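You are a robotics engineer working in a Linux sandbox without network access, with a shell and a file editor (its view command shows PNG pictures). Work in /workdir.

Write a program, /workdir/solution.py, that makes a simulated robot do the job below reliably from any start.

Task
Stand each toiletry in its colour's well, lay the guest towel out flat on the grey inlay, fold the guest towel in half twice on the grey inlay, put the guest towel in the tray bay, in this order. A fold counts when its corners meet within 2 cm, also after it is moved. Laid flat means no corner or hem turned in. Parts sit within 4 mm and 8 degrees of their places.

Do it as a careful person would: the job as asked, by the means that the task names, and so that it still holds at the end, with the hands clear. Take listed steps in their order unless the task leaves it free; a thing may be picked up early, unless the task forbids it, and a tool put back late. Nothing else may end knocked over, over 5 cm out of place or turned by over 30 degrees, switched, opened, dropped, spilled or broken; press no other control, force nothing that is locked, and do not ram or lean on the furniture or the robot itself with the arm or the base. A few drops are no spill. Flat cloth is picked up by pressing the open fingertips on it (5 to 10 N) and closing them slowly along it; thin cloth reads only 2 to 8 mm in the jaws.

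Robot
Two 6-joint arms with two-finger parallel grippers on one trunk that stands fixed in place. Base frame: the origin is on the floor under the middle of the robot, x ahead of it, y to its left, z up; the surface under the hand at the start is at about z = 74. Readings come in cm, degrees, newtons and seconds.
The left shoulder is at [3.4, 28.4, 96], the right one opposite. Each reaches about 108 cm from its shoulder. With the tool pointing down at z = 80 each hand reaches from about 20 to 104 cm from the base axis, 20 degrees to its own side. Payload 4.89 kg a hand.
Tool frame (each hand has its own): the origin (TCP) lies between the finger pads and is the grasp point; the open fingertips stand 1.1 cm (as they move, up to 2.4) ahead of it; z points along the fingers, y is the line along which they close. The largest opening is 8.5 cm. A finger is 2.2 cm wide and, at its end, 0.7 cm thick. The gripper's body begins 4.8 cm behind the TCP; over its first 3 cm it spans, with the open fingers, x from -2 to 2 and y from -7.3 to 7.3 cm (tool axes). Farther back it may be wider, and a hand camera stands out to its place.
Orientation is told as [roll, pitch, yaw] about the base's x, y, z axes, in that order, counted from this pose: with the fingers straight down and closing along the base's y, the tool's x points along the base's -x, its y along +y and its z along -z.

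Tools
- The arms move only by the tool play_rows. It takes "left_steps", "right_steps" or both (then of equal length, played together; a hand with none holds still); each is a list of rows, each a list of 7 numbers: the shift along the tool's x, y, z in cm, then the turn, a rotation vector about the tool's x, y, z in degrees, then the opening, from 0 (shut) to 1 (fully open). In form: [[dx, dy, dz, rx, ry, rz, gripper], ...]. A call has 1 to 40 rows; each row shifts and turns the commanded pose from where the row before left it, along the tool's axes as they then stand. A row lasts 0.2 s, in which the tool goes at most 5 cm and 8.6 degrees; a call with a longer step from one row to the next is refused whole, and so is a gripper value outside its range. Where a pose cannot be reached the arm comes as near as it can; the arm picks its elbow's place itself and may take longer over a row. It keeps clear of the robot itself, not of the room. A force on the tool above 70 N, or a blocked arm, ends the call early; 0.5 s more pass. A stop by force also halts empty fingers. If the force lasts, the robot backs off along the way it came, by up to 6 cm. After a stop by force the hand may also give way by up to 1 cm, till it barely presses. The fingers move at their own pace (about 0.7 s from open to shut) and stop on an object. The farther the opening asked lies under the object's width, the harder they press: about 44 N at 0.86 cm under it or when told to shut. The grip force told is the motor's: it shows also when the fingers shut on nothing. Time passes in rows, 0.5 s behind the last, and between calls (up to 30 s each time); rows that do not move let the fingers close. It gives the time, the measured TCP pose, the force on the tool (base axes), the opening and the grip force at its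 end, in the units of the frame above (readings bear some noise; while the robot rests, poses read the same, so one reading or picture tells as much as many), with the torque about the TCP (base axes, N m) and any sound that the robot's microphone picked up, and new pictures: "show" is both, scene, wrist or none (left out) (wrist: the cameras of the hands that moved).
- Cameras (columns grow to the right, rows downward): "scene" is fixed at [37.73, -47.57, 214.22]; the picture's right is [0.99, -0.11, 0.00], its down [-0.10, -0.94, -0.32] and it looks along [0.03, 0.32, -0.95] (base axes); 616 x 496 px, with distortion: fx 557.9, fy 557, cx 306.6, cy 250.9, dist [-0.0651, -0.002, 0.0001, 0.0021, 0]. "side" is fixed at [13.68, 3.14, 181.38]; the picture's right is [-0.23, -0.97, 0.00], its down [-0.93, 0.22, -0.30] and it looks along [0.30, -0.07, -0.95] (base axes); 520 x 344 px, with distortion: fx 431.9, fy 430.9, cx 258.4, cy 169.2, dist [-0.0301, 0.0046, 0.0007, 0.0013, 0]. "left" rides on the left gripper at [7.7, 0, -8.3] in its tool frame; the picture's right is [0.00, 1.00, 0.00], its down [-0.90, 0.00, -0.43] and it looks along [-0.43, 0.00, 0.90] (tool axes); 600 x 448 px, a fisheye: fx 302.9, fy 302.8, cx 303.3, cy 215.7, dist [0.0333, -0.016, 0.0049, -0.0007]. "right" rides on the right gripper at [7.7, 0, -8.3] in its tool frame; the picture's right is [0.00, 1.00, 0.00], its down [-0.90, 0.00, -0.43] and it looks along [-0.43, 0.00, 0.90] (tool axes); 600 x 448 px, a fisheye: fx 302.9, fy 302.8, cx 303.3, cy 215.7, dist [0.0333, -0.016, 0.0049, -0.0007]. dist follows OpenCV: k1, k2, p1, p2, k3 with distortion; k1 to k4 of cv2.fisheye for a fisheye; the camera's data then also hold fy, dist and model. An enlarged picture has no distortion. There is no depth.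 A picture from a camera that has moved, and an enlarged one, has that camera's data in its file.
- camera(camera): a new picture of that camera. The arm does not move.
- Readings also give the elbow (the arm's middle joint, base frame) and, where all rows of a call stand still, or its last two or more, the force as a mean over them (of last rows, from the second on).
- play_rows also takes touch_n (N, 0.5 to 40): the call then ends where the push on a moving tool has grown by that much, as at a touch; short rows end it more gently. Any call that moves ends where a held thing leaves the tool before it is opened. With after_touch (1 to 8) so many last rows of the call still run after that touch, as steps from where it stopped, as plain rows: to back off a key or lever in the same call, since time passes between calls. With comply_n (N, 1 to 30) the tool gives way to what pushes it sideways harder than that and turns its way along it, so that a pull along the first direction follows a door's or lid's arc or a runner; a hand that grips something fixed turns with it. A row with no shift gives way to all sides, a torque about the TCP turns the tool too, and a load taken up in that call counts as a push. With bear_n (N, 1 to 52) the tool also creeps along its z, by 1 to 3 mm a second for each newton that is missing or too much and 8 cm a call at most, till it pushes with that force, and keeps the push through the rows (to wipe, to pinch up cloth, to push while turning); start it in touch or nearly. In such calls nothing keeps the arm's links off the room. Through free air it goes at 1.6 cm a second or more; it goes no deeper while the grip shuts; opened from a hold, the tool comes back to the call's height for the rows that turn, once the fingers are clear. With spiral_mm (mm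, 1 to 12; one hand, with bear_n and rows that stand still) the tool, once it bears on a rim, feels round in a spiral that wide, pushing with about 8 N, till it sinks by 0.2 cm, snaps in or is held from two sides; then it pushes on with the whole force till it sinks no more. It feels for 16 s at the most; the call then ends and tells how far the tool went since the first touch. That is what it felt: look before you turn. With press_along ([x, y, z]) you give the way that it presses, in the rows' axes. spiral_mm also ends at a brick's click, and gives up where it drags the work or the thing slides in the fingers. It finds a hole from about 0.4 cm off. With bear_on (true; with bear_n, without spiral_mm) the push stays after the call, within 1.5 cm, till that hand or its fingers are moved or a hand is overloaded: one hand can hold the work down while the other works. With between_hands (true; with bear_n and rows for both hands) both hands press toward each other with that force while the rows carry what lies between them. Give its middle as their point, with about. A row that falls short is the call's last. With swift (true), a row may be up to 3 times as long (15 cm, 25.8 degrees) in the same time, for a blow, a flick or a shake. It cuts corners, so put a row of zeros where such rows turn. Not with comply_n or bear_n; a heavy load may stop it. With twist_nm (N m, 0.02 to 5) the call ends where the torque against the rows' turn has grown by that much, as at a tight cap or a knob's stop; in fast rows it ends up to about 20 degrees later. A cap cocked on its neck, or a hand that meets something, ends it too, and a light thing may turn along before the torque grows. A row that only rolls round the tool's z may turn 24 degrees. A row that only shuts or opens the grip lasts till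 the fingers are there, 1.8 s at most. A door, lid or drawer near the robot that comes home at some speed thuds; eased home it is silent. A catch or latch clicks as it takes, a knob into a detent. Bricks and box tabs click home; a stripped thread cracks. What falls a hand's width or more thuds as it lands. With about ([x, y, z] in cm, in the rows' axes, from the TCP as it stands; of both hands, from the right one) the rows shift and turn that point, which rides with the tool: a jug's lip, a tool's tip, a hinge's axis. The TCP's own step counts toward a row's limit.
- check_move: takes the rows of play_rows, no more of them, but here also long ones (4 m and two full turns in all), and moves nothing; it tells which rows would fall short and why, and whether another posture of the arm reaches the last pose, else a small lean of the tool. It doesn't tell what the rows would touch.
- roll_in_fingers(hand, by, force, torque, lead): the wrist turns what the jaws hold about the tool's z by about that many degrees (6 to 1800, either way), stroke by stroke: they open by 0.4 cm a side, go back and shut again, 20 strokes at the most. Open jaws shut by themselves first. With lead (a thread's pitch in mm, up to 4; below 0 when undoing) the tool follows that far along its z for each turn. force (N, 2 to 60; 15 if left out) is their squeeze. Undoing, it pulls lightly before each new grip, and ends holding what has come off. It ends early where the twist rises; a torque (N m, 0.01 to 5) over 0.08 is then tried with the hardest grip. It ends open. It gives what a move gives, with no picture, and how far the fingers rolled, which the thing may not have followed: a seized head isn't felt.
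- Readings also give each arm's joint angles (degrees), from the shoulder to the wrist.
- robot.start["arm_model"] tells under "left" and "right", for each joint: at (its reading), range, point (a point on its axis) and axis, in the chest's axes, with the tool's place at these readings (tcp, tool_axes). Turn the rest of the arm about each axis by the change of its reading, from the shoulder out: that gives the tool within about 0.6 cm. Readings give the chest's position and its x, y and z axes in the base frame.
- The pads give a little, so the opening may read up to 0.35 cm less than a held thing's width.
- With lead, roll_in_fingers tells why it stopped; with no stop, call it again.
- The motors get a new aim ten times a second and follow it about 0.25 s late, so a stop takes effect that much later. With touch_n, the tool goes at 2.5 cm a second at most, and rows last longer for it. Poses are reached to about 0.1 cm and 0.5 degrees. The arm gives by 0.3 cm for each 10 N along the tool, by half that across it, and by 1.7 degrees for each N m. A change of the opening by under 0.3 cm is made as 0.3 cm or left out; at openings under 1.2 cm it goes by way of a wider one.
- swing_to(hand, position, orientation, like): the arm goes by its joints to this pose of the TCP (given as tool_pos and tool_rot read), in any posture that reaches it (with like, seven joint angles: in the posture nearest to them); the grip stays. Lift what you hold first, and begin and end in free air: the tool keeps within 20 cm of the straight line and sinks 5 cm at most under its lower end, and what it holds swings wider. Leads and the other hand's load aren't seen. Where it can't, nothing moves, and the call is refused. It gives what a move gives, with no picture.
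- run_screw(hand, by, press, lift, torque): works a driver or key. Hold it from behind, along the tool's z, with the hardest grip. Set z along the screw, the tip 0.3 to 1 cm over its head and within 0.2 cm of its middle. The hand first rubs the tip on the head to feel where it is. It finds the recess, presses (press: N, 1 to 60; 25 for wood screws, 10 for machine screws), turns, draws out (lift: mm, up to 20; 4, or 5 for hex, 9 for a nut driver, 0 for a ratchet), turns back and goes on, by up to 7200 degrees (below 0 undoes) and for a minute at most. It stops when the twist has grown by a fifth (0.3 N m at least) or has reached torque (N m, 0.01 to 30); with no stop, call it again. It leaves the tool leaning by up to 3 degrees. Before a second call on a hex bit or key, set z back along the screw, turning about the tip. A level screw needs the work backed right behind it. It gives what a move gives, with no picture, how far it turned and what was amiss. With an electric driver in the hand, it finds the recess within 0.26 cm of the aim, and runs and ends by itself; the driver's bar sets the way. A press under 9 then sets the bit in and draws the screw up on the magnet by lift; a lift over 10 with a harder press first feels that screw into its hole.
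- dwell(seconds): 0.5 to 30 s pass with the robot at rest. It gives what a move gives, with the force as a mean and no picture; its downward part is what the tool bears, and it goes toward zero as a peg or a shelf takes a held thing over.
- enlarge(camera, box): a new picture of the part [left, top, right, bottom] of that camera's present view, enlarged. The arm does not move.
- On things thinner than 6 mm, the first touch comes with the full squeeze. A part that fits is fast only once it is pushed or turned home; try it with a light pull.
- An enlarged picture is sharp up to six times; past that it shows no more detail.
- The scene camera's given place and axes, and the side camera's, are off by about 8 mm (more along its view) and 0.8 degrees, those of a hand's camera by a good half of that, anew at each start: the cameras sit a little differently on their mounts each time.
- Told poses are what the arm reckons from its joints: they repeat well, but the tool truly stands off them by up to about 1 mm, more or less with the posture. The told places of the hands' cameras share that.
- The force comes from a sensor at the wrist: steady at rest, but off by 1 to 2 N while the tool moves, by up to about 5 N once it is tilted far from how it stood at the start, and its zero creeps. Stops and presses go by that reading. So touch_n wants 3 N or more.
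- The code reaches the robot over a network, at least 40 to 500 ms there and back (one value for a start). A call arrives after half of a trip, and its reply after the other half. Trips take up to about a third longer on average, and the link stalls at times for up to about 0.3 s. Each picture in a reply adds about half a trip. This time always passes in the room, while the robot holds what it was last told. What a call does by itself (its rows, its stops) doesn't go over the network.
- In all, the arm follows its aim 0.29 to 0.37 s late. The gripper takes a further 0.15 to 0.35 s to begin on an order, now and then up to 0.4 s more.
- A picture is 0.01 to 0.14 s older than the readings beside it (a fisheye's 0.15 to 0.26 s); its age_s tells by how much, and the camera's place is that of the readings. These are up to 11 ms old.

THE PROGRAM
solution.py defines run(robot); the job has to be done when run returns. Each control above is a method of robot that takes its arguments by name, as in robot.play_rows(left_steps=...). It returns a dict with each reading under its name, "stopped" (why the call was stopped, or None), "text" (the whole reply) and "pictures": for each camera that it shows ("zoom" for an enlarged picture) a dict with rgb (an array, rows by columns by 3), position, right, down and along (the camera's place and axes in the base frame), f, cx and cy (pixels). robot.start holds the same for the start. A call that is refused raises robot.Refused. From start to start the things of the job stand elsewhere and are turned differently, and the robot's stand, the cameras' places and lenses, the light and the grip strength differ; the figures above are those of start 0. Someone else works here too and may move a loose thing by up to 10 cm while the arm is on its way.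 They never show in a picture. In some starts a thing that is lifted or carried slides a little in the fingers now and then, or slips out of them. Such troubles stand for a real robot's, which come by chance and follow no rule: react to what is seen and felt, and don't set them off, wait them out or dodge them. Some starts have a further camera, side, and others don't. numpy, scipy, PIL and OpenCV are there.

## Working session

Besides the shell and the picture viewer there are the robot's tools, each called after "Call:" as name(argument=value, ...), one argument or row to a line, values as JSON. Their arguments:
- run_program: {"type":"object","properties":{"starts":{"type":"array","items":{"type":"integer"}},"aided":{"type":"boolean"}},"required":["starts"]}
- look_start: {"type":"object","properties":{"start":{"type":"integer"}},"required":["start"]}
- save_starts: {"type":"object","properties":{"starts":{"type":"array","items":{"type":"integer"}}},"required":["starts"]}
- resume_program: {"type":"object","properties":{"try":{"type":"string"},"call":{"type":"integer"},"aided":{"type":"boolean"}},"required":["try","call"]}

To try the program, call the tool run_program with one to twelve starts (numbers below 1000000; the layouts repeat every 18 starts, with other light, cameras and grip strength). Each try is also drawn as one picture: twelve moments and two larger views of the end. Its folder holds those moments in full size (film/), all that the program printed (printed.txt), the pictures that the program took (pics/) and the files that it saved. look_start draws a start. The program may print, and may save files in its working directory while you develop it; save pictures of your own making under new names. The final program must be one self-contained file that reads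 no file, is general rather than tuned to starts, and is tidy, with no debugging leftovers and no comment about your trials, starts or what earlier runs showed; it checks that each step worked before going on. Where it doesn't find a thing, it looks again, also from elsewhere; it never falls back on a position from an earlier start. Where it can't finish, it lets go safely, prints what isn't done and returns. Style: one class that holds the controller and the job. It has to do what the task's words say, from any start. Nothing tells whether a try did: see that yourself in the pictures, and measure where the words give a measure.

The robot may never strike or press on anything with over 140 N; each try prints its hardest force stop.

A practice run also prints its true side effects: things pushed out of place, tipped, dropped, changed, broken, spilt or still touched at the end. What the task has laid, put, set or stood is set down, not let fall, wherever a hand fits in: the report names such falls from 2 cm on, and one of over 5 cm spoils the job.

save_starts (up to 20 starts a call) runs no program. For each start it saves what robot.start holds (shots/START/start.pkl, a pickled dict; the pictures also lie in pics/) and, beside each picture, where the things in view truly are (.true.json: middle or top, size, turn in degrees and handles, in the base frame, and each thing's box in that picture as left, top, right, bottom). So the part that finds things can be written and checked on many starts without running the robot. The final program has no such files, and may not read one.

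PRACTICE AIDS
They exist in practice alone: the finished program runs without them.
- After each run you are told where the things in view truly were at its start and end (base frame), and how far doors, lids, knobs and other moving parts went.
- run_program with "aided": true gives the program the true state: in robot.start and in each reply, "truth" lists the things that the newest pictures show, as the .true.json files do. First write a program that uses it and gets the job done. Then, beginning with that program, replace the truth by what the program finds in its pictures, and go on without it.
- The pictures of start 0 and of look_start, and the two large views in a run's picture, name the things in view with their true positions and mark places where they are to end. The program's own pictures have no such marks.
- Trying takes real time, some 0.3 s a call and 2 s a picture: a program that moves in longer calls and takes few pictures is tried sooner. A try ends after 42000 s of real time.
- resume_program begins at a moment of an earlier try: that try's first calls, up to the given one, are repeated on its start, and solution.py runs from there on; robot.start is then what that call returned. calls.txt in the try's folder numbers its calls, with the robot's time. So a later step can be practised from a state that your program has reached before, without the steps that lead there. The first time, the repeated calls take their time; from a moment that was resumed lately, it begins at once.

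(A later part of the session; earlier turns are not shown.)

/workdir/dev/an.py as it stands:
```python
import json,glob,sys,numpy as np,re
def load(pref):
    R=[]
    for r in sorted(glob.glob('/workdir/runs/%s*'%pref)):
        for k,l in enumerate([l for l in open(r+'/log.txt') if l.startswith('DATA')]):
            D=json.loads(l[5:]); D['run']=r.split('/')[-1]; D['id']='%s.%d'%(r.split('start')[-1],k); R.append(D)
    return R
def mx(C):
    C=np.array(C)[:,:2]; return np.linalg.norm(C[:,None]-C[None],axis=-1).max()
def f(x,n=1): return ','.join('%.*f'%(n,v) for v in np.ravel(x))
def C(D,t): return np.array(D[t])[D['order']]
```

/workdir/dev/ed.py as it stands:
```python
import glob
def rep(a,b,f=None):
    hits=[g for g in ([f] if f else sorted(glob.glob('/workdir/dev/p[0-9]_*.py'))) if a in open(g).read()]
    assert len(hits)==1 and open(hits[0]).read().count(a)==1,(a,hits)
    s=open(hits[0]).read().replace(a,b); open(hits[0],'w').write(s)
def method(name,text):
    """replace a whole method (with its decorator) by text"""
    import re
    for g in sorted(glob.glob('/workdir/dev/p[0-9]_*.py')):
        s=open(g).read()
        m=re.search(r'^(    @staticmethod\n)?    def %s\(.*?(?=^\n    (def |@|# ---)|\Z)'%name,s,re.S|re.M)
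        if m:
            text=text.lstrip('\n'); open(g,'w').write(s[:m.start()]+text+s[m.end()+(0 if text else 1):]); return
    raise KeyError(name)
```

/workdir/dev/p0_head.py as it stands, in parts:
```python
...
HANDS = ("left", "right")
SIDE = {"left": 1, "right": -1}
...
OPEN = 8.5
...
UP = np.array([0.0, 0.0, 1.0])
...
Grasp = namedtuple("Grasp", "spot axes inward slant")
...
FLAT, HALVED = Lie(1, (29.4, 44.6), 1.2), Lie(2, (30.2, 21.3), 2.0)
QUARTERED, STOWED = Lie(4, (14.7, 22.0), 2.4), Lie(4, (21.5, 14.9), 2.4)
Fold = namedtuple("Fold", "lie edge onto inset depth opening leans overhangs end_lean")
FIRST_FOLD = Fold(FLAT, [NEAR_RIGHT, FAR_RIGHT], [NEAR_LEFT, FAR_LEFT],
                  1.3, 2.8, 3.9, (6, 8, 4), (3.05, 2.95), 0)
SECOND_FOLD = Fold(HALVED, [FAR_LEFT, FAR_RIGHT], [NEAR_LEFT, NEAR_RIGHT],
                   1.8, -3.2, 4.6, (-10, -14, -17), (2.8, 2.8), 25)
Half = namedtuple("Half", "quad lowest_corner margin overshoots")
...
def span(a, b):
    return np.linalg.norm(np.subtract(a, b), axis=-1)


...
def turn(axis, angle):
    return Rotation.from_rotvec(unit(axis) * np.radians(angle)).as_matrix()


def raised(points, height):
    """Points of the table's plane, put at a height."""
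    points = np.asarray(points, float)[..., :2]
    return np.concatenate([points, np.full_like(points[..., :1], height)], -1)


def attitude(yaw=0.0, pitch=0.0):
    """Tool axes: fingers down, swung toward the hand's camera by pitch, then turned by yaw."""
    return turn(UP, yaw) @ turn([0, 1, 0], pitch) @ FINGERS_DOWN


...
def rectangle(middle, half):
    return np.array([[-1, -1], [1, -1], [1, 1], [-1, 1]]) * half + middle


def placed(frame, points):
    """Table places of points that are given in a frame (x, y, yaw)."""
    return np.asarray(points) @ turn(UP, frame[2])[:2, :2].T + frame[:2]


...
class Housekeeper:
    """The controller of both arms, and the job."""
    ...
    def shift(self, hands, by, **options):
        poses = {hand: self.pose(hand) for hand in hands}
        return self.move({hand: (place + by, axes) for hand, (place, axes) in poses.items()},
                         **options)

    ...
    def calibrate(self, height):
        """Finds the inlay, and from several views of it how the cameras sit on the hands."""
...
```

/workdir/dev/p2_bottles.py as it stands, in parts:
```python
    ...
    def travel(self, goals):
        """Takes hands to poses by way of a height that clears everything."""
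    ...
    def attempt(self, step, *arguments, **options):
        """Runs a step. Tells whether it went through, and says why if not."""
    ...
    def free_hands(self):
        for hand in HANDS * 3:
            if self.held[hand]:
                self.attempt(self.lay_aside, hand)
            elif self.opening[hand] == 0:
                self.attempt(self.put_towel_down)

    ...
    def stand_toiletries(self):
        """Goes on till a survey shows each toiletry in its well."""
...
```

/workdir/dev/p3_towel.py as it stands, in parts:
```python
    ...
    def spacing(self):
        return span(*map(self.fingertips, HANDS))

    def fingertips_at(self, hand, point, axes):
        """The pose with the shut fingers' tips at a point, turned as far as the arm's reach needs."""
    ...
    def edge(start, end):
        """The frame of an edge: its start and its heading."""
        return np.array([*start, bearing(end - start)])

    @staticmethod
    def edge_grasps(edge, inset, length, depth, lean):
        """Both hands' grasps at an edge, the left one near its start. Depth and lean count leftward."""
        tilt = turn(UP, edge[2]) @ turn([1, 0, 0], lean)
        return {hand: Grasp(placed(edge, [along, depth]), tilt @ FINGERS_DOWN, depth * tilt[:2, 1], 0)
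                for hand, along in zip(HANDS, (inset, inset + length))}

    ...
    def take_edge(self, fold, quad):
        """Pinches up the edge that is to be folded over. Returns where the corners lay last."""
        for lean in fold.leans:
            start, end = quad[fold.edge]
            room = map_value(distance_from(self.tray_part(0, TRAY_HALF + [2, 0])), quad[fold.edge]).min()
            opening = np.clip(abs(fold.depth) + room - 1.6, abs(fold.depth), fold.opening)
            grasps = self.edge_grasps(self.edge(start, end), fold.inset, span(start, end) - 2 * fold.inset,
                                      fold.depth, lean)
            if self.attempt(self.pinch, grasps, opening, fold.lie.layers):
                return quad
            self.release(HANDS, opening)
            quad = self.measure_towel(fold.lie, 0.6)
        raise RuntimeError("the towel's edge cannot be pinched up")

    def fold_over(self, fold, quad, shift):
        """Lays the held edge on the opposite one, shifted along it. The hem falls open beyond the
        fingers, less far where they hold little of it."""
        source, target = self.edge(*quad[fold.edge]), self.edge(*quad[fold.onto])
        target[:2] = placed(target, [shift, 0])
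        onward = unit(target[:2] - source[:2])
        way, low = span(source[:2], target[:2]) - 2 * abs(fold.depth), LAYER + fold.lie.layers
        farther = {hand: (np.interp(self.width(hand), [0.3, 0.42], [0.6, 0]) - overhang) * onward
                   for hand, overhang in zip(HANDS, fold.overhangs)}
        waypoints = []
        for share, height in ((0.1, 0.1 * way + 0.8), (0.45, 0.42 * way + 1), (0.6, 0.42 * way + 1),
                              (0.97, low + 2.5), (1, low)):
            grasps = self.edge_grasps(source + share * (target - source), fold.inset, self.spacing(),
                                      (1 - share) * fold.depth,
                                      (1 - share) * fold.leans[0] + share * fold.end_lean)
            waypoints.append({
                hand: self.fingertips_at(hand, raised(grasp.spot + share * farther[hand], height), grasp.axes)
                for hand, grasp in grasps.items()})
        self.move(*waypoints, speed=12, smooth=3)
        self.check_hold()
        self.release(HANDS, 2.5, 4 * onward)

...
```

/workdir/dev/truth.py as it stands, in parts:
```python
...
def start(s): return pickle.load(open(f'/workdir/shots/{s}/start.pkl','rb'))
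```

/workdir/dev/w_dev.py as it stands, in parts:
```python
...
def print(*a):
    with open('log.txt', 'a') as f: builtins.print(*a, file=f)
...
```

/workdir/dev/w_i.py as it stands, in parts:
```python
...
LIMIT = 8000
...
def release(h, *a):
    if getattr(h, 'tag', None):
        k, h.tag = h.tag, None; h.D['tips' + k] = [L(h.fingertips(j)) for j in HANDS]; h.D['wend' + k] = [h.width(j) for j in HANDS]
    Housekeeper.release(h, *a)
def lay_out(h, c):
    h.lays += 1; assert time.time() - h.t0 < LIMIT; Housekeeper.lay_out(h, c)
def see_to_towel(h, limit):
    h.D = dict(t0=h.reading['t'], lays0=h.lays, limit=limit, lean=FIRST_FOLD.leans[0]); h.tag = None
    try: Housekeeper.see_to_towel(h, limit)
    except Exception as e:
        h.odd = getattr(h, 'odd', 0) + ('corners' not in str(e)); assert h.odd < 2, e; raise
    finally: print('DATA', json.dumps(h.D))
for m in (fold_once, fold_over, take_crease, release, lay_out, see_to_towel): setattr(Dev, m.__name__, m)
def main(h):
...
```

View /workdir/view/a.jpg

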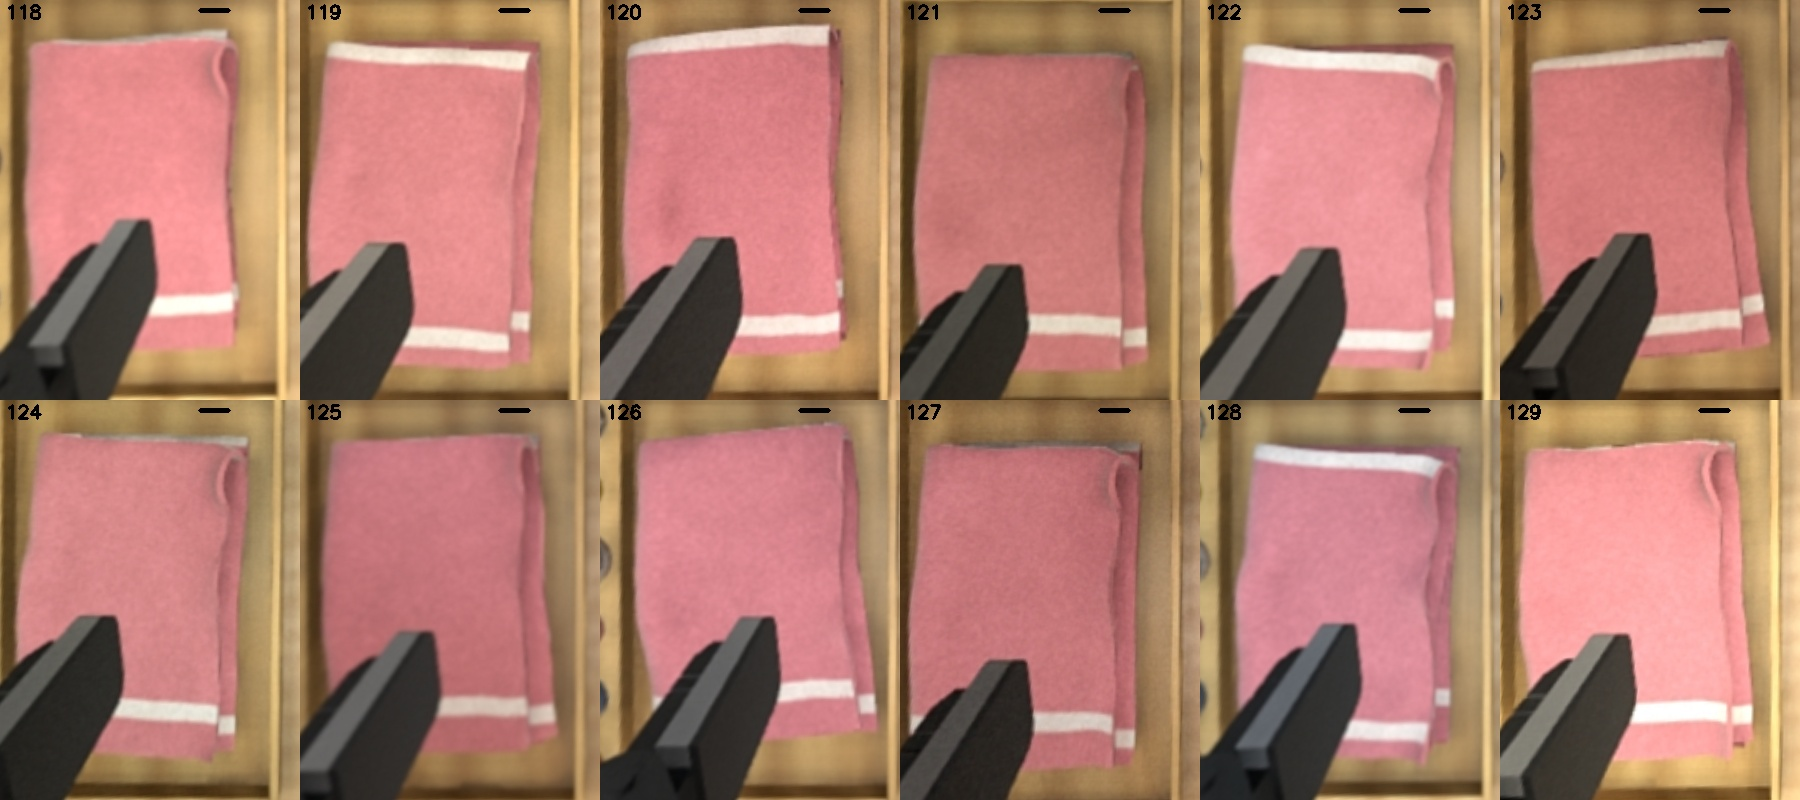

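```bash
cd /workdir/dev; mkdir -p old/c9; cp p[0-9]_*.py old/c9/; cat mk.sh; diff w_h.py w_i.py | head -40; cat > e11.py <<'EOF'
from ed import *
rep('"lie edge onto inset depth opening leans overhangs end_lean")','"lie edge onto insets yaws depth opening leans overhangs end_lean")')
rep('1.3, 2.8, 3.9, (6, 8, 4)','(4.0, 4.0), (0, 0), 2.8, 3.9, (6, 8, 4)')
rep('1.8, -3.2, 4.6, (-10','(4.0, 1.8), (0, 180), -3.2, 4.6, (-10')
method('edge_grasps','''
    @staticmethod
    def edge_grasps(fold, edge, spacing, depth, lean):
        """Both hands' grasps at an edge, the left one near its start. Depth and lean count leftward."""
        tilt = turn(UP, edge[2]) @ turn([1, 0, 0], lean)
        spots = placed(edge, [[fold.insets[0] + along, depth] for along in (0, spacing)])
        return {hand: Grasp(spot, tilt @ attitude(yaw), depth * tilt[:2, 1], 0)
                for hand, spot, yaw in zip(HANDS, spots, fold.yaws)}
''')
rep('''self.edge_grasps(self.edge(start, end), fold.inset, span(start, end) - 2 * fold.inset,''','''self.edge_grasps(fold, self.edge(start, end), span(start, end) - sum(fold.insets),''')
rep('''self.edge_grasps(source + share * (target - source), fold.inset, self.spacing(),''','''self.edge_grasps(fold, source + share * (target - source), self.spacing(),''')
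EOF
python3 e11.py; cat > w_j.py <<'EOF'
def main(h):
    h.calibrate(30); h.origin = h.origin + 14 * UP; out = []
    for ins in (4.0, 5.5):
      for yaw in (-4, 4):
        for fold, quad in ((FIRST_FOLD._replace(insets=(ins, ins)), rectangle([-2, 0], [14.8, 22.3])), (SECOND_FOLD._replace(insets=(ins, 1.8)), rectangle([-2, 12], [15, 10]))):
            quad = placed([0, 0, yaw], quad)
            h.travel({k: (np.array([-14., y, 12]), attitude(-90 * SIDE[k], 18)) for k, y in zip(HANDS, (23, -25 if fold.lie is FLAT else -4))})
            source, target = h.edge(*quad[fold.edge]), h.edge(*quad[fold.onto]); W = []
            for share, z in ((0, 1), (.5, 15), (1, 2)):
                g = h.edge_grasps(fold, source + share * (target - source), span(*quad[fold.edge]) - sum(fold.insets), (1 - share) * fold.depth * .3, (1 - share) * fold.leans[0] + share * fold.end_lean)
                W.append({k: h.fingertips_at(k, raised(x.spot, z), x.axes) for k, x in g.items()})
            h.opening = dict.fromkeys(HANDS, 4.6)
            out.append((ins, yaw, fold.lie.layers, [int(h.attempt(h.move, w)) for w in W]))
    return out
EOF
./mk.sh j
```

```text
#!/bin/bash
# mk.sh X [RUN ...]: RUN = run prefixes whose calibrations are embedded for resume_program (resume at a move call)
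cd /workdir; cat dev/p[0-9]_*.py dev/w_dev.py dev/w_$1.py > solution.py; shift
python3 - "$@" <<'PY' >> solution.py
import sys,pickle,glob,base64,re,zlib
S=[]
for a in sys.argv[1:]:
  for r in glob.glob('/workdir/runs/%s*'%a):
    d=pickle.load(open(sorted(glob.glob(r+'/v*.pkl'))[-1],'rb'))
    d={k:d[k] for k in ('origin','mount','grey','state','arm','board') if k in d}; d['run']=r.split('/')[-1]
    d['moves']=[(int(c),int(t),h,[float(x) for x in p.split(',')]) for c,t,h,p in re.findall(r'#(\d+) t(\d+) \S+ ([LR]) ([-\d.,]+)/',open(r+'/log.txt').read())]
    S.append(d)
print('STATE =',base64.b64encode(zlib.compress(pickle.dumps(S))) if S else None)
PY
python3 -c "import solution"; date
3,4c3
< LIMIT = 7500
< LEANS = (4, 8, 12)
---
> LIMIT = 8000
33c32
<     h.lays += 1; assert not h.extra or time.time() - h.t0 < LIMIT + 900; Housekeeper.lay_out(h, c)
---
>     h.lays += 1; assert time.time() - h.t0 < LIMIT; Housekeeper.lay_out(h, c)
35,37c34
<     global FIRST_FOLD
<     FIRST_FOLD = FIRST_FOLD._replace(lean=int(h.rng.choice(LEANS)))
<     h.D = dict(t0=h.reading['t'], lays0=h.lays, limit=limit, lean=FIRST_FOLD.lean); h.tag = None
---
>     h.D = dict(t0=h.reading['t'], lays0=h.lays, limit=limit, lean=FIRST_FOLD.leans[0]); h.tag = None
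38a36,37
>     except Exception as e:
>         h.odd = getattr(h, 'odd', 0) + ('corners' not in str(e)); assert h.odd < 2, e; raise
42,46c41,42
<     h.rng = np.random.default_rng(int(abs(sum(h.robot.start['left_tool_pos'])) * 100)); h.extra = False
<     h.seated = set(); h.bottles = {}; h.opening = dict.fromkeys(HANDS, OPEN); undone = h.work(); print('WORK', undone, h.reading['t']); h.extra = True
<     while time.time() - h.t0 < LIMIT:
<         h.attempt(h.see_to_towel, 2.6); h.free_hands()
<     return undone
---
>     h.seated = set(); h.bottles = {}; h.opening = dict.fromkeys(HANDS, OPEN); undone = h.work(); print('WORK', undone, h.reading['t'])
>     return undone, 'gap %.1f' % h.corner_gap
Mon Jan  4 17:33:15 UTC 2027
```

Call:
run_program(
  starts=[119,129],
  aided=true,
)

```text
start 119: the program ran to its end; ended at 104 s after 44 calls; force stops 0; side effects: none; picture: runs/048_start119/film.png
truly, at the start (base frame, cm): bath oil flask middle [59.4, 16.1, 75.4], turned -5.0 degrees; mouthwash flask middle [55.5, 30.5, 78.4], turned 100.0 degrees; hand cream flask middle [50.8, 16.5, 75.3], turned 0.0 degrees; bath salts jar middle [66.3, 28.8, 77.7], turned -54.0 degrees; sun lotion flask middle [47.6, 27.6, 78.5], turned 155.0 degrees; lip balm pot middle [45.6, 15.9, 75.5], turned -179.0 degrees; guest towel middle [64.5, 0.3, 76.4], its own corners [[60.4, 0.3, 74.3], [72.1, -9.0, 74.3], [73.5, 3.2, 74.3], [48.8, 2.8, 74.3]], 27% lying open; grey inlay top [56.0, -6.0, 74.0], turned -90.0 degrees; tray bay top [55.0, -43.1, 74.6], turned -90.0 degrees; work board middle [55.0, 25.5, 74.4], turned -90.0 degrees; bath tray middle [55.0, -46.5, 75.1], turned -90.0 degrees; letter box door of flat 7 middle [66.2, -69.6, 100.7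], turned to 0.0 degrees (shut 0.0, open 88.0); letter flap of flat 7 middle [66.2, -69.6, 104.0], turned to -0.0 degrees (shut 0.0, open 80.0); letter box door of flat 5 middle [66.2, -69.6, 113.2], turned to 0.0 degrees (shut 0.0, open 88.0)
truly, at the end (base frame, cm): bath oil flask middle [59.4, 16.1, 75.4], turned -5.0 degrees; mouthwash flask middle [55.5, 30.5, 78.4], turned 100.0 degrees; hand cream flask middle [50.8, 16.5, 75.3], turned 0.0 degrees; bath salts jar middle [66.3, 28.8, 77.7], turned -54.0 degrees; sun lotion flask middle [47.6, 27.6, 78.5], turned 155.0 degrees; lip balm pot middle [45.6, 15.9, 75.5], turned -179.0 degrees; guest towel middle [64.5, 0.3, 76.4], its own corners [[60.4, 0.3, 74.3], [72.1, -9.0, 74.3], [73.5, 3.2, 74.3], [48.8, 2.8, 74.3]], 27% lying open; grey inlay top [56.0, -6.0, 74.0], turned -90.0 degrees; tray bay top [55.0, -43.1, 74.6], turned -90.0 degrees; work board middle [55.0, 25.5, 74.4], turned -90.0 degrees
truly, parts that move: letter box door of flat 7 turns from 0 (shut) to 88 (open) degrees: 0 at the start, 0 to 0 on the way, 0 at the end; letter flap of flat 7 turns from 0 (shut) to 80 (open) degrees: -0 at the start, -0 to -0 on the way, -0 at the end; letter box door of flat 5 turns from 0 (shut) to 88 (open) degrees: 0 at the start, 0 to 0 on the way, 0 at the end; letter box lock of flat 7 turns from 0 (shut) to 90 (open) degrees: 0 at the start, 0 to 0 on the way, 0 at the end; letter box door of flat 8 turns from 0 (shut) to 88 (open) degrees: 0 at the start, 0 to 0 on the way, 0 at the end; letter box lock of flat 5 turns from 0 (shut) to 90 (open) degrees: 0 at the start, 0 to 0 on the way, 0 at the end; letter flap of flat 8 turns from 0 (shut) to 80 (open) degrees: -0 at the start, -0 to -0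 on the way, -0 at the end; letter box door of flat 6 turns from 0 (shut) to 88 (open) degrees: 0 at the start, 0 to 0 on the way, 0 at the end
[(4.0, -4, 1, [0, 1, 1]), (4.0, -4, 2, [1, 1, 1]), (4.0, 4, 1, [0, 1, 1]), (4.0, 4, 2, [1, 1, 1]), (5.5, -4, 1, [0, 0, 1]), (5.5, -4, 2, [1, 1, 1]), (5.5, 4, 1, [0, 0, 1]), (5.5, 4, 2, [1, 1, 1])] fails 6 real 72

start 129: the program ran to its end; ended at 117 s after 44 calls; force stops 0; side effects: none; picture: runs/048_start129/film.png
truly, at the start (base frame, cm): bath oil flask middle [58.7, 24.2, 75.4], turned -177.0 degrees; mouthwash flask middle [71.2, 24.3, 75.6], turned 0.0 degrees; hand cream flask middle [51.2, 34.6, 78.3], turned 51.0 degrees; bath salts jar middle [40.9, 39.1, 75.8], turned 90.0 degrees; sun lotion flask middle [50.0, 30.0, 78.5], turned -163.0 degrees; lip balm pot middle [59.4, 37.9, 77.3], turned -34.0 degrees; guest towel middle [63.6, 3.6, 76.4], its own corners [[59.4, 3.4, 74.3], [71.5, -4.9, 74.3], [73.5, 6.3, 74.3], [47.8, 4.5, 74.3]], 27% lying open; grey inlay top [61.0, 4.0, 74.0], turned -90.0 degrees; tray bay top [60.0, -33.1, 74.6], turned -90.0 degrees; bath tray middle [60.0, -36.5, 75.1], turned -90.0 degrees; letter box door of flat 7 middle [71.2, -59.6, 100.7], turned to 0.0 degrees (shut 0.0, open 88.0); letter flap of flat 7 middle [71.2, -59.6, 104.0], turned to -0.0 degrees (shut 0.0, open 80.0); letter box door of flat 5 middle [71.2, -59.6, 113.2], turned to 0.0 degrees (shut 0.0, open 88.0); work board middle [60.5, 34.8, 74.4], turned -90.0 degrees; letter box door of flat 8 middle [44.2, -59.6, 100.7], turned to 0.0 degrees (shut 0.0, open 88.0); letter flap of flat 8 middle [44.2, -59.6, 104.0], turned to -0.0 degrees (shut 0.0, open 80.0)
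truly, at the end (base frame, cm): bath oil flask middle [58.7, 24.2, 75.4], turned -177.0 degrees; mouthwash flask middle [71.2, 24.3, 75.6], turned 0.0 degrees; hand cream flask middle [51.2, 34.6, 78.3], turned 51.0 degrees; bath salts jar middle [40.9, 39.1, 75.8], turned 90.0 degrees; sun lotion flask middle [50.0, 30.0, 78.5], turned -163.0 degrees; lip balm pot middle [59.4, 37.9, 77.3], turned -34.0 degrees; guest towel middle [63.6, 3.6, 76.4], its own corners [[59.4, 3.4, 74.3], [71.5, -4.9, 74.3], [73.5, 6.3, 74.3], [47.8, 4.5, 74.3]], 27% lying open; grey inlay top [61.0, 4.0, 74.0], turned -90.0 degrees; tray bay top [60.0, -33.1, 74.6], turned -90.0 degrees; work board middle [60.5, 34.8, 74.4], turned -90.0 degrees
truly, parts that move: letter box door of flat 7 turns from 0 (shut) to 88 (open) degrees: 0 at the start, 0 to 0 on the way, 0 at the end; letter flap of flat 7 turns from 0 (shut) to 80 (open) degrees: -0 at the start, -0 to -0 on the way, -0 at the end; letter box door of flat 5 turns from 0 (shut) to 88 (open) degrees: 0 at the start, 0 to 0 on the way, 0 at the end; letter box door of flat 8 turns from 0 (shut) to 88 (open) degrees: 0 at the start, 0 to 0 on the way, 0 at the end; letter flap of flat 8 turns from 0 (shut) to 80 (open) degrees: -0 at the start, -0 to -0 on the way, -0 at the end; letter box door of flat 6 turns from 0 (shut) to 88 (open) degrees: 0 at the start, 0 to 0 on the way, 0 at the end
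[(4.0, -4, 1, [1, 1, 1]), (4.0, -4, 2, [1, 1, 1]), (4.0, 4, 1, [0, 1, 1]), (4.0, 4, 2, [1, 1, 1]), (5.5, -4, 1, [0, 1, 1]), (5.5, -4, 2, [1, 1, 1]), (5.5, 4, 1, [0, 0, 1]), (5.5, 4, 2, [1, 1, 1])] fails 4 real 75
```

```bash
cd /workdir; cp dev/old/solution_047.py solution.py; grep -B2 FAILED runs/048_start119/log.txt | cut -c1-420 | head -8; grep -h -A1 'take_edge>pinch>travel' runs/046_start*/log.txt | grep -c -i short; grep -h 'fold_over' runs/046_start*/log.txt | grep -i short | cut -c1-400 | head -3
```

```text
  #14 t20  L -14.2,-14.0,4.8/8,-0,-18 F-0,0,1 w4.64/0 R 4.9,-22.6,4.5/3,-0,7 F-1,0,0 w4.64/0  left hand out of reach, approached as far as the arm can: row 12 (row 12: the arm would meet the other arm; short by 1.9 cm and 4.0 degrees)
move: the left arm fell short
FAILED move
--
  #22 t42  L -11.9,-11.1,5.5/9,0,-20 F-0,0,0 w4.64/0 R 5.7,-21.7,5.1/2,0,20 F-0,-0,0 w4.64/0  left hand out of reach, approached as far as the arm can: row 11 (row 11: the arm would meet the other arm; short by 2.7 cm and 5.0 degrees)
move: the left arm fell short
FAILED move
--
0
```

```bash
cd /workdir/dev; python3 - <<'EOF'
from ed import *
rep('(4.0, 4.0), (0, 0), 2.8','(1.3, 1.3), (0, 0), 2.8')
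s=open('w_i.py').read()
a=s.index('def lay_out'); b=s.index('for m in (')
s=s[:a]+'''def lay_out(h, c):
    h.lays += 1; assert time.time() - h.t0 < LIMIT + 600; Housekeeper.lay_out(h, c)
def see_to_towel(h, limit):
    global SECOND_FOLD
    SECOND_FOLD = SECOND_FOLD._replace(insets=(float(h.rng.choice([4.0, 5.5])), 1.8)); h.back = float(h.rng.choice([0, 1.5]))
    h.D = dict(t0=h.reading['t'], lays0=h.lays, limit=limit, lean=FIRST_FOLD.leans[0], inset=SECOND_FOLD.insets[0], back=h.back); h.tag = None
    try: Housekeeper.see_to_towel(h, limit)
    finally: print('DATA', json.dumps(h.D))
'''+s[b:s.index('def main')]+'''def main(h):
    h.rng = np.random.default_rng(int(abs(sum(h.robot.start['left_tool_pos'])) * 100) + int(h.robot.start['pictures']['scene']['rgb'].sum()))
    h.seated = set(); h.bottles = {}; h.opening = dict.fromkeys(HANDS, OPEN)
    assert any(h.attempt(h.calibrate, height) for height in (30, 36, 25))
    h.stand_toiletries(); assert len(h.seated) == 6
    while time.time() - h.t0 < LIMIT:
        h.attempt(h.see_to_towel, 4); h.free_hands()
'''
s=s.replace("""    Housekeeper.release(h, *a)""","""        if k == '3' and h.back: h.shift(['right'], [0, h.back, 0], speed=3)
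    Housekeeper.release(h, *a)""").replace('LIMIT = 8000','LIMIT = 7500')
open('w_l.py','w').write(s)
EOF
./mk.sh l; grep -n -A5 '^def release' w_l.py
```

```text
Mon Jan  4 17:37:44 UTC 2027
27:def release(h, *a):
28-    if getattr(h, 'tag', None):
29-        k, h.tag = h.tag, None; h.D['tips' + k] = [L(h.fingertips(j)) for j in HANDS]; h.D['wend' + k] = [h.width(j) for j in HANDS]
30-        if k == '3' and h.back: h.shift(['right'], [0, h.back, 0], speed=3)
31-    Housekeeper.release(h, *a)
32-def lay_out(h, c):
```

Call:
run_program(
  starts=[130,131,132,133,134,135,136,137,138,139,140,141],
  aided=true,
)

```text
start 130: the simulator could not run this start; take another

start 131: the simulator could not run this start; take another

start 132: the simulator could not run this start; take another

start 133: the simulator could not run this start; take another

start 134: the simulator could not run this start; take another

start 135: the simulator could not run this start; take another

start 136: the simulator could not run this start; take another

start 137: the simulator could not run this start; take another

start 138: the simulator could not run this start; take another

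start 139: the simulator could not run this start; take another

start 140: the simulator could not run this start; take another

start 141: the simulator could not run this start; take another
```

```bash
cd /workdir; ls -d runs/049* runs/05* 2>/dev/null; for d in runs/049_start13[01]; do ls $d | head -5; ls $d | wc -l; tail -3 $d/log.txt | cut -c1-200; done; df -h /workdir /tmp | cat; du -sh runs; free -g
```

```text
runs/049_start130
runs/049_start131
runs/049_start132
runs/049_start133
runs/049_start134
runs/049_start135
runs/049_start136
runs/049_start137
runs/049_start138
runs/049_start139
runs/049_start140
runs/049_start141
log.txt
pics
printed.txt
s109.png
s116.png
147
  #735 t1606 lay_out>unfold>stretch L -8.0,13.9,32.3/0,-0,-56 F0,1,1 w0.40/37 R -8.0,-14.3,32.4/0,0,46 F-1,-0,2 w0.33/37 
  #736 t1608 stretch>tension>rest L -8.0,13.9,32.3/0,-0,-56 F0,1,2 w0.40/37 R -8.0,-14.3,32.4/0,0,46 F-1,-0,2 w0.33/37 
TENSION -0.4 at 28.2
log.txt
pics
printed.txt
s092.png
s099.png
185
  #820 t1788 stretch>tension>rest L -8.0,19.5,37.5/0,-0,-84 F-1,-1,-2 w0.30/36 R -8.0,-19.9,37.5/-0,-0,96 F-1,3,0 w0.30/35 
TENSION 1.9 at 39.5
  #821 t1789 spread_towel>lay_out>stretch L -8.0,19.8,37.4/-0,-0,-83 F-1,-1,-1 w0.30/36 R -8.0,-20.3,37.4/0,-0,95 F-2,3,0 w0.30/36 
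Filesystem      Size  Used Avail Use% Mounted on
/dev/vda        252G   15G   67G  18% /
/dev/vda        252G   15G   67G  18% /
13G	runs
               total        used        free      shared  buff/cache   available
Mem:               3           0           3           0           0           3
Swap:              0           0           0
```

```bash
cd /workdir; cp dev/old/solution_047.py solution.py; ls -l --time-style=+%T runs/049_start*/log.txt | awk '{printf "%s ",$6}'; echo; cat runs/049_start*/printed.txt | head; grep -l Traceback runs/049_start*/log.txt; for d in runs/049_start*; do ls -t --time-style=+%T -l $d/pics | sed -n 2p | awk '{printf "%s ",$6}'; done; echo; cd dev; cat > t_z2.py <<'EOF'
from an import *
R=[D for p in sys.argv[1:] for D in load(p)]
for D in sorted(R,key=lambda D:D['inset']):
    if 'order' not in D: continue
    s='%s i%s L%s '%(D['id'],D['inset'],D['lays'])
    if 'one' in D: c=C(D,'one'); s+='n%s f%s'%(f((c[1]-c[0])[:2]),f((c[2]-c[3])[:2]))
    if 'two' in D:
        c=C(D,'two'); s+=' w%s>%s | 2:%s 3:%s 4:%s g%.1f/%.1f'%(D['w2'][0],D['wend2'][0],f((c[1]-c[0])[:2]),f((c[2]-c[0])[:2]),f(c[3]-c[0]),mx(D['two']),mx(D['est2']))
    if 'bay' in D:
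        c=C(D,'bay')[:,[1,0,2]]*[-1,1,1]; s+=' | b%s 2:%s 3:%s 4:%s g%.1f/%.1f'%(D['back'],f((c[1]-c[0])[:2]),f((c[2]-c[0])[:2]),f(c[3]-c[0]),mx(D['bay']),D['gap'])
    print(s[:5]+s[5:].replace('0.','.'))
EOF
python3 t_z2.py 049; grep -h -E '^(see_to_towel|advance|move|travel|pinch)' ../runs/049_start*/log.txt | cut -c1-90 | sort | uniq -c
```

```text
18:38:39 18:38:40 18:38:38 18:38:40 18:38:39 18:38:32 18:38:41 18:38:33 18:38:33 18:38:33 18:38:41 18:38:37 
00:00:00 00:00:00 00:00:00 00:00:00 00:00:00 00:00:00 00:00:00 00:00:00 00:00:00 00:00:00 00:00:00 00:00:00 
130.0 i4.0 L4 n-.2,.9 f-.8,.3 w.8>.72 | 2:-.3,.9 3:-1.8,.6 4:-.5,.1,1.8 g1.9/2.2 | b.0 2:.0,.9 3:-1.1,.0 4:.6,.0,2.0 g1.7/2.1
131.0 i4.0 L2 n-.7,.7 f-1.9,-.9 w.52>.52 | 2:-.7,.4 3:-.8,-.4 4:-1.1,.1,1.8 g1.1/1.6 | b.0 2:-.7,.0 3:-.2,-.6 4:-.3,.3,1.8 g.9/1.0
132.0 i4.0 L1 n-.9,.7 f-.8,.1 w.8>.48 | 2:-.8,.7 3:-1.8,.4 4:-.1,.2,2.4 g1.8/2.6 | b.0 2:-.2,1.0 3:-.9,.4 4:1.0,.6,2.3 g1.9/1.9
133.1 i4.0 L3 n-.8,-.1 f-1.3,.6 w.67>.49 | 2:-1.0,.3 3:-1.6,-.2 4:-1.2,-.6,1.6 g1.6/1.7 | b.0 2:-.5,.1 3:-1.2,-.1 4:-.3,-.5,1.8 g1.2/1.1
136.0 i4.0 L2 n.2,-.6 f-1.1,-1.0 w.76>.6 | 2:.1,-.6 3:-.5,-.9 4:1.1,-.6,2.1 g1.6/1.8 | b.0 2:.0,-.8 3:-.1,-1.2 4:1.1,-.4,2.1 g1.4/2.1
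136.1 i4.0 L1 n-.8,-.1 f-1.3,.6 w.84>.71 | 2:-.9,-.1 3:-2.4,-.3 4:-1.3,-.6,2.6 g2.4/2.6 | b1.5 2:-.4,.2 3:-1.8,-.2 4:-.2,-.1,2.6 g1.8/1.8
141.0 i4.0 L1 n-1.0,-.7 f-.6,.3 w1.2>.92 | 2:-.9,-.8 3:-2.1,-.4 4:-.7,-.8,1.7 g2.1/2.6 | b1.5 2:-.4,-.7 3:-1.3,-.4 4:.2,-.3,1.5 g1.5/1.8
141.1 i4.0 L1 n-1.0,-1.0 f-1.1,.3 w.88>.64 | 2:-.9,-.9 3:-2.2,-.5 4:-1.6,-1.2,2.0 g2.3/2.5 | b.0 2:-.6,-.9 3:-1.6,-.4 4:-.6,-.6,2.1 g1.6/1.2
141.2 i4.0 L3 n-.9,-.2 f-1.5,.8 w.72>.6 | 2:-1.0,-.3 3:-1.3,.6 4:-.6,-.3,3.1 g1.4/2.4 | b1.5 2:-.7,-.5 3:-.9,.3 4:.6,-.4,3.1 g1.7/1.7
131.1 i5.5 L2 n-1.0,-.6 f-1.7,.3 w.78>.63 | 2:-1.0,-.5 3:-1.7,-.5 4:-1.8,-1.0,2.3 g2.1/1.8 | b1.5 2:-1.3,-.6 3:-1.4,-.3 4:-1.3,-.4,2.3 g1.4/.7
132.1 i5.5 L1 n.0,1.1 f-.3,.0 w.83>.77 | 2:.2,1.1 3:-1.7,.3 4:-.6,.0,1.7 g2.1/2.4 | b1.5 2:.4,1.0 3:-1.2,.2 4:.2,.2,1.7 g1.8/1.8
133.0 i5.5 L3 n.0,.2 f-.8,.2 w1.25>.64 | 2:.0,.2 3:-.6,.2 4:.4,.1,2.7 g1.0/1.2 | b1.5 2:-.1,-.1 3:-.1,.3 4:1.1,.3,2.6 g1.3/1.5
134.0 i5.5 L4 n-.7,.8 f-1.0,.6 w.69>.39 | 2:-.7,.9 3:-1.1,.2 4:1.2,-.8,2.8 g2.5/2.7 | b1.5 2:-.2,.8 3:-.8,.2 4:1.2,-.1,2.6 g2.0/2.4
135.0 i5.5 L2 n-.5,-.2 f-1.5,-.7 w.75>.6 | 2:-.6,.3 3:-.6,-.5 4:-.1,.3,2.3 g.9/1.0 | b1.5 2:-.5,-.2 3:-.3,-.7 4:.6,.1,2.3 g1.2/1.8
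135.1 i5.5 L1 n-.8,-.3 f-1.5,.8 w.75>.65 | 2:-.8,-.4 3:-1.6,-.4 4:-1.0,-.9,2.7 g1.6/1.8 | b1.5 2:-.9,-.5 3:-1.4,-.2 4:-.3,-.6,2.6 g1.4/1.6
137.0 i5.5 L6 n-.3,1.1 f-1.0,.9 w.75>.67 | 2:-.4,1.2 3:-2.0,1.1 4:-.8,.5,2.3 g2.3/2.6 | b.0 2:.0,1.2 3:-1.7,1.2 4:.0,1.2,2.3 g2.1/1.9
138.0 i5.5 L2 n.3,.8 f-.3,-.8 w.91>.68 | 2:.3,.9 3:-1.8,-.3 4:-.3,.4,1.4 g2.4/2.5 | b1.5 2:.6,.8 3:-1.3,-.2 4:.5,.6,1.4 g2.1/2.1
138.1 i5.5 L4 n.0,-.6 f-.7,-1.1 w.76>.46 | 2:.0,-.5 3:1.6,-.2 4:-.1,-.7,1.3 g1.8/2.0 | b1.5 2:-.3,-.5 3:1.3,.4 4:.9,.1,1.7 g1.8/2.0
139.0 i5.5 L5 n-.2,1.1 f-1.3,.4 w.75>.61 | 2:-.1,1.2 3:-1.1,.3 4:.7,-.8,2.6 g2.2/2.6 | b1.5 2:.2,1.2 3:-.6,-.1 4:1.3,-.3,2.2 g1.9/2.7
140.0 i5.5 L2 n-.5,.3 f-2.2,-.8 w.51>.48 | 2:-.7,.4 3:-.4,-.5 4:-.9,.1,1.7 g.9/1.4 | b.0 2:-.3,.0 3:.1,-.6 4:.0,.3,1.7 g.9/1.5
140.1 i5.5 L3 n-1.2,.0 f-1.5,.3 w.69>.6 | 2:-1.2,.3 3:-1.4,-.5 4:-1.3,-.6,2.3 g1.5/1.3 | b.0 2:-1.1,-.1 3:-1.2,-.5 4:-.6,-.7,2.3 g1.3/1.0
140.2 i5.5 L2 n-1.0,.1 f-1.6,.4 w.69>.48 | 2:-1.0,.1 3:-1.3,.2 4:-1.2,-.4,1.9 g1.3/1.4 | b1.5 2:-.4,-.1 3:-.7,.1 4:.2,-.1,1.8 g.9/1.1
      3 advance_a_toiletry: stopped in row 5 (left hand): the held thing left the tool; the comman
      2 advance_a_toiletry: stopped in row 9 (right hand): the held thing left the tool; the comma
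      2 advance_a_toiletry: the green toiletry is not where it was
      1 advance_a_toiletry: the orange toiletry is not where it was
      1 move: a wall is in the way
      1 pinch: the left hand has no good hold of the towel
```

```bash
cd /workdir && cmp solution.py dev/old/solution_047.py && echo same && wc -l solution.py && python -c "import ast;ast.parse(open('solution.py').read());print('ok')" && grep -n "open(\|truth\|imwrite\|pickle\|np.save\|np.load" solution.py; ls; ls dev
```

```text
same
1611 solution.py
ok
dev
pics
runs
shots
solution.py
start0
view
an.py
an2.py
base0.py
c1.py
c4.py
cal0_left.npy
cal0_right.npy
cam.py
ck.sh
cv.py
e1.py
e10.py
e11.py
e7.py
e8.py
e9.py
ed.py
f1_45.npy
fa.py
fb.py
gv.py
lg.sh
lib_g.py
mk.sh
mont.py
off.py
old
old_p3.txt
p0_head.py
p1_find.py
p2_bottles.py
p3_towel.py
show.sh
sm.py
sv.py
t1.py
t2.py
t3.py
t4.py
t5.py
t6.py
t7.py
t8.py
t_047.py
t_bay.py
t_board.py
t_cal.py
t_exp.py
t_exp2.py
t_exp3.py
t_f1.py
t_f2.py
t_f3.py
t_fold.py
t_gl.py
t_heaps.py
t_ins.py
t_lay.py
t_m.py
t_m2.py
t_m3.py
t_moved.py
t_n.py
t_re.py
t_reach.py
t_roll.py
t_seat.py
t_top.py
t_top2.py
t_z.py
t_z2.py
truth.py
tv.py
vv.py
w_a.py
w_b.py
w_c.py
w_collect.py
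w_d.py
w_dev.py
w_e.py
w_f.py
w_g.py
w_h.py
w_i.py
w_j.py
w_k.py
w_l.py
w_p.py
w_u.py
w_v.py
w_x.py
zc.py
zr.py
```

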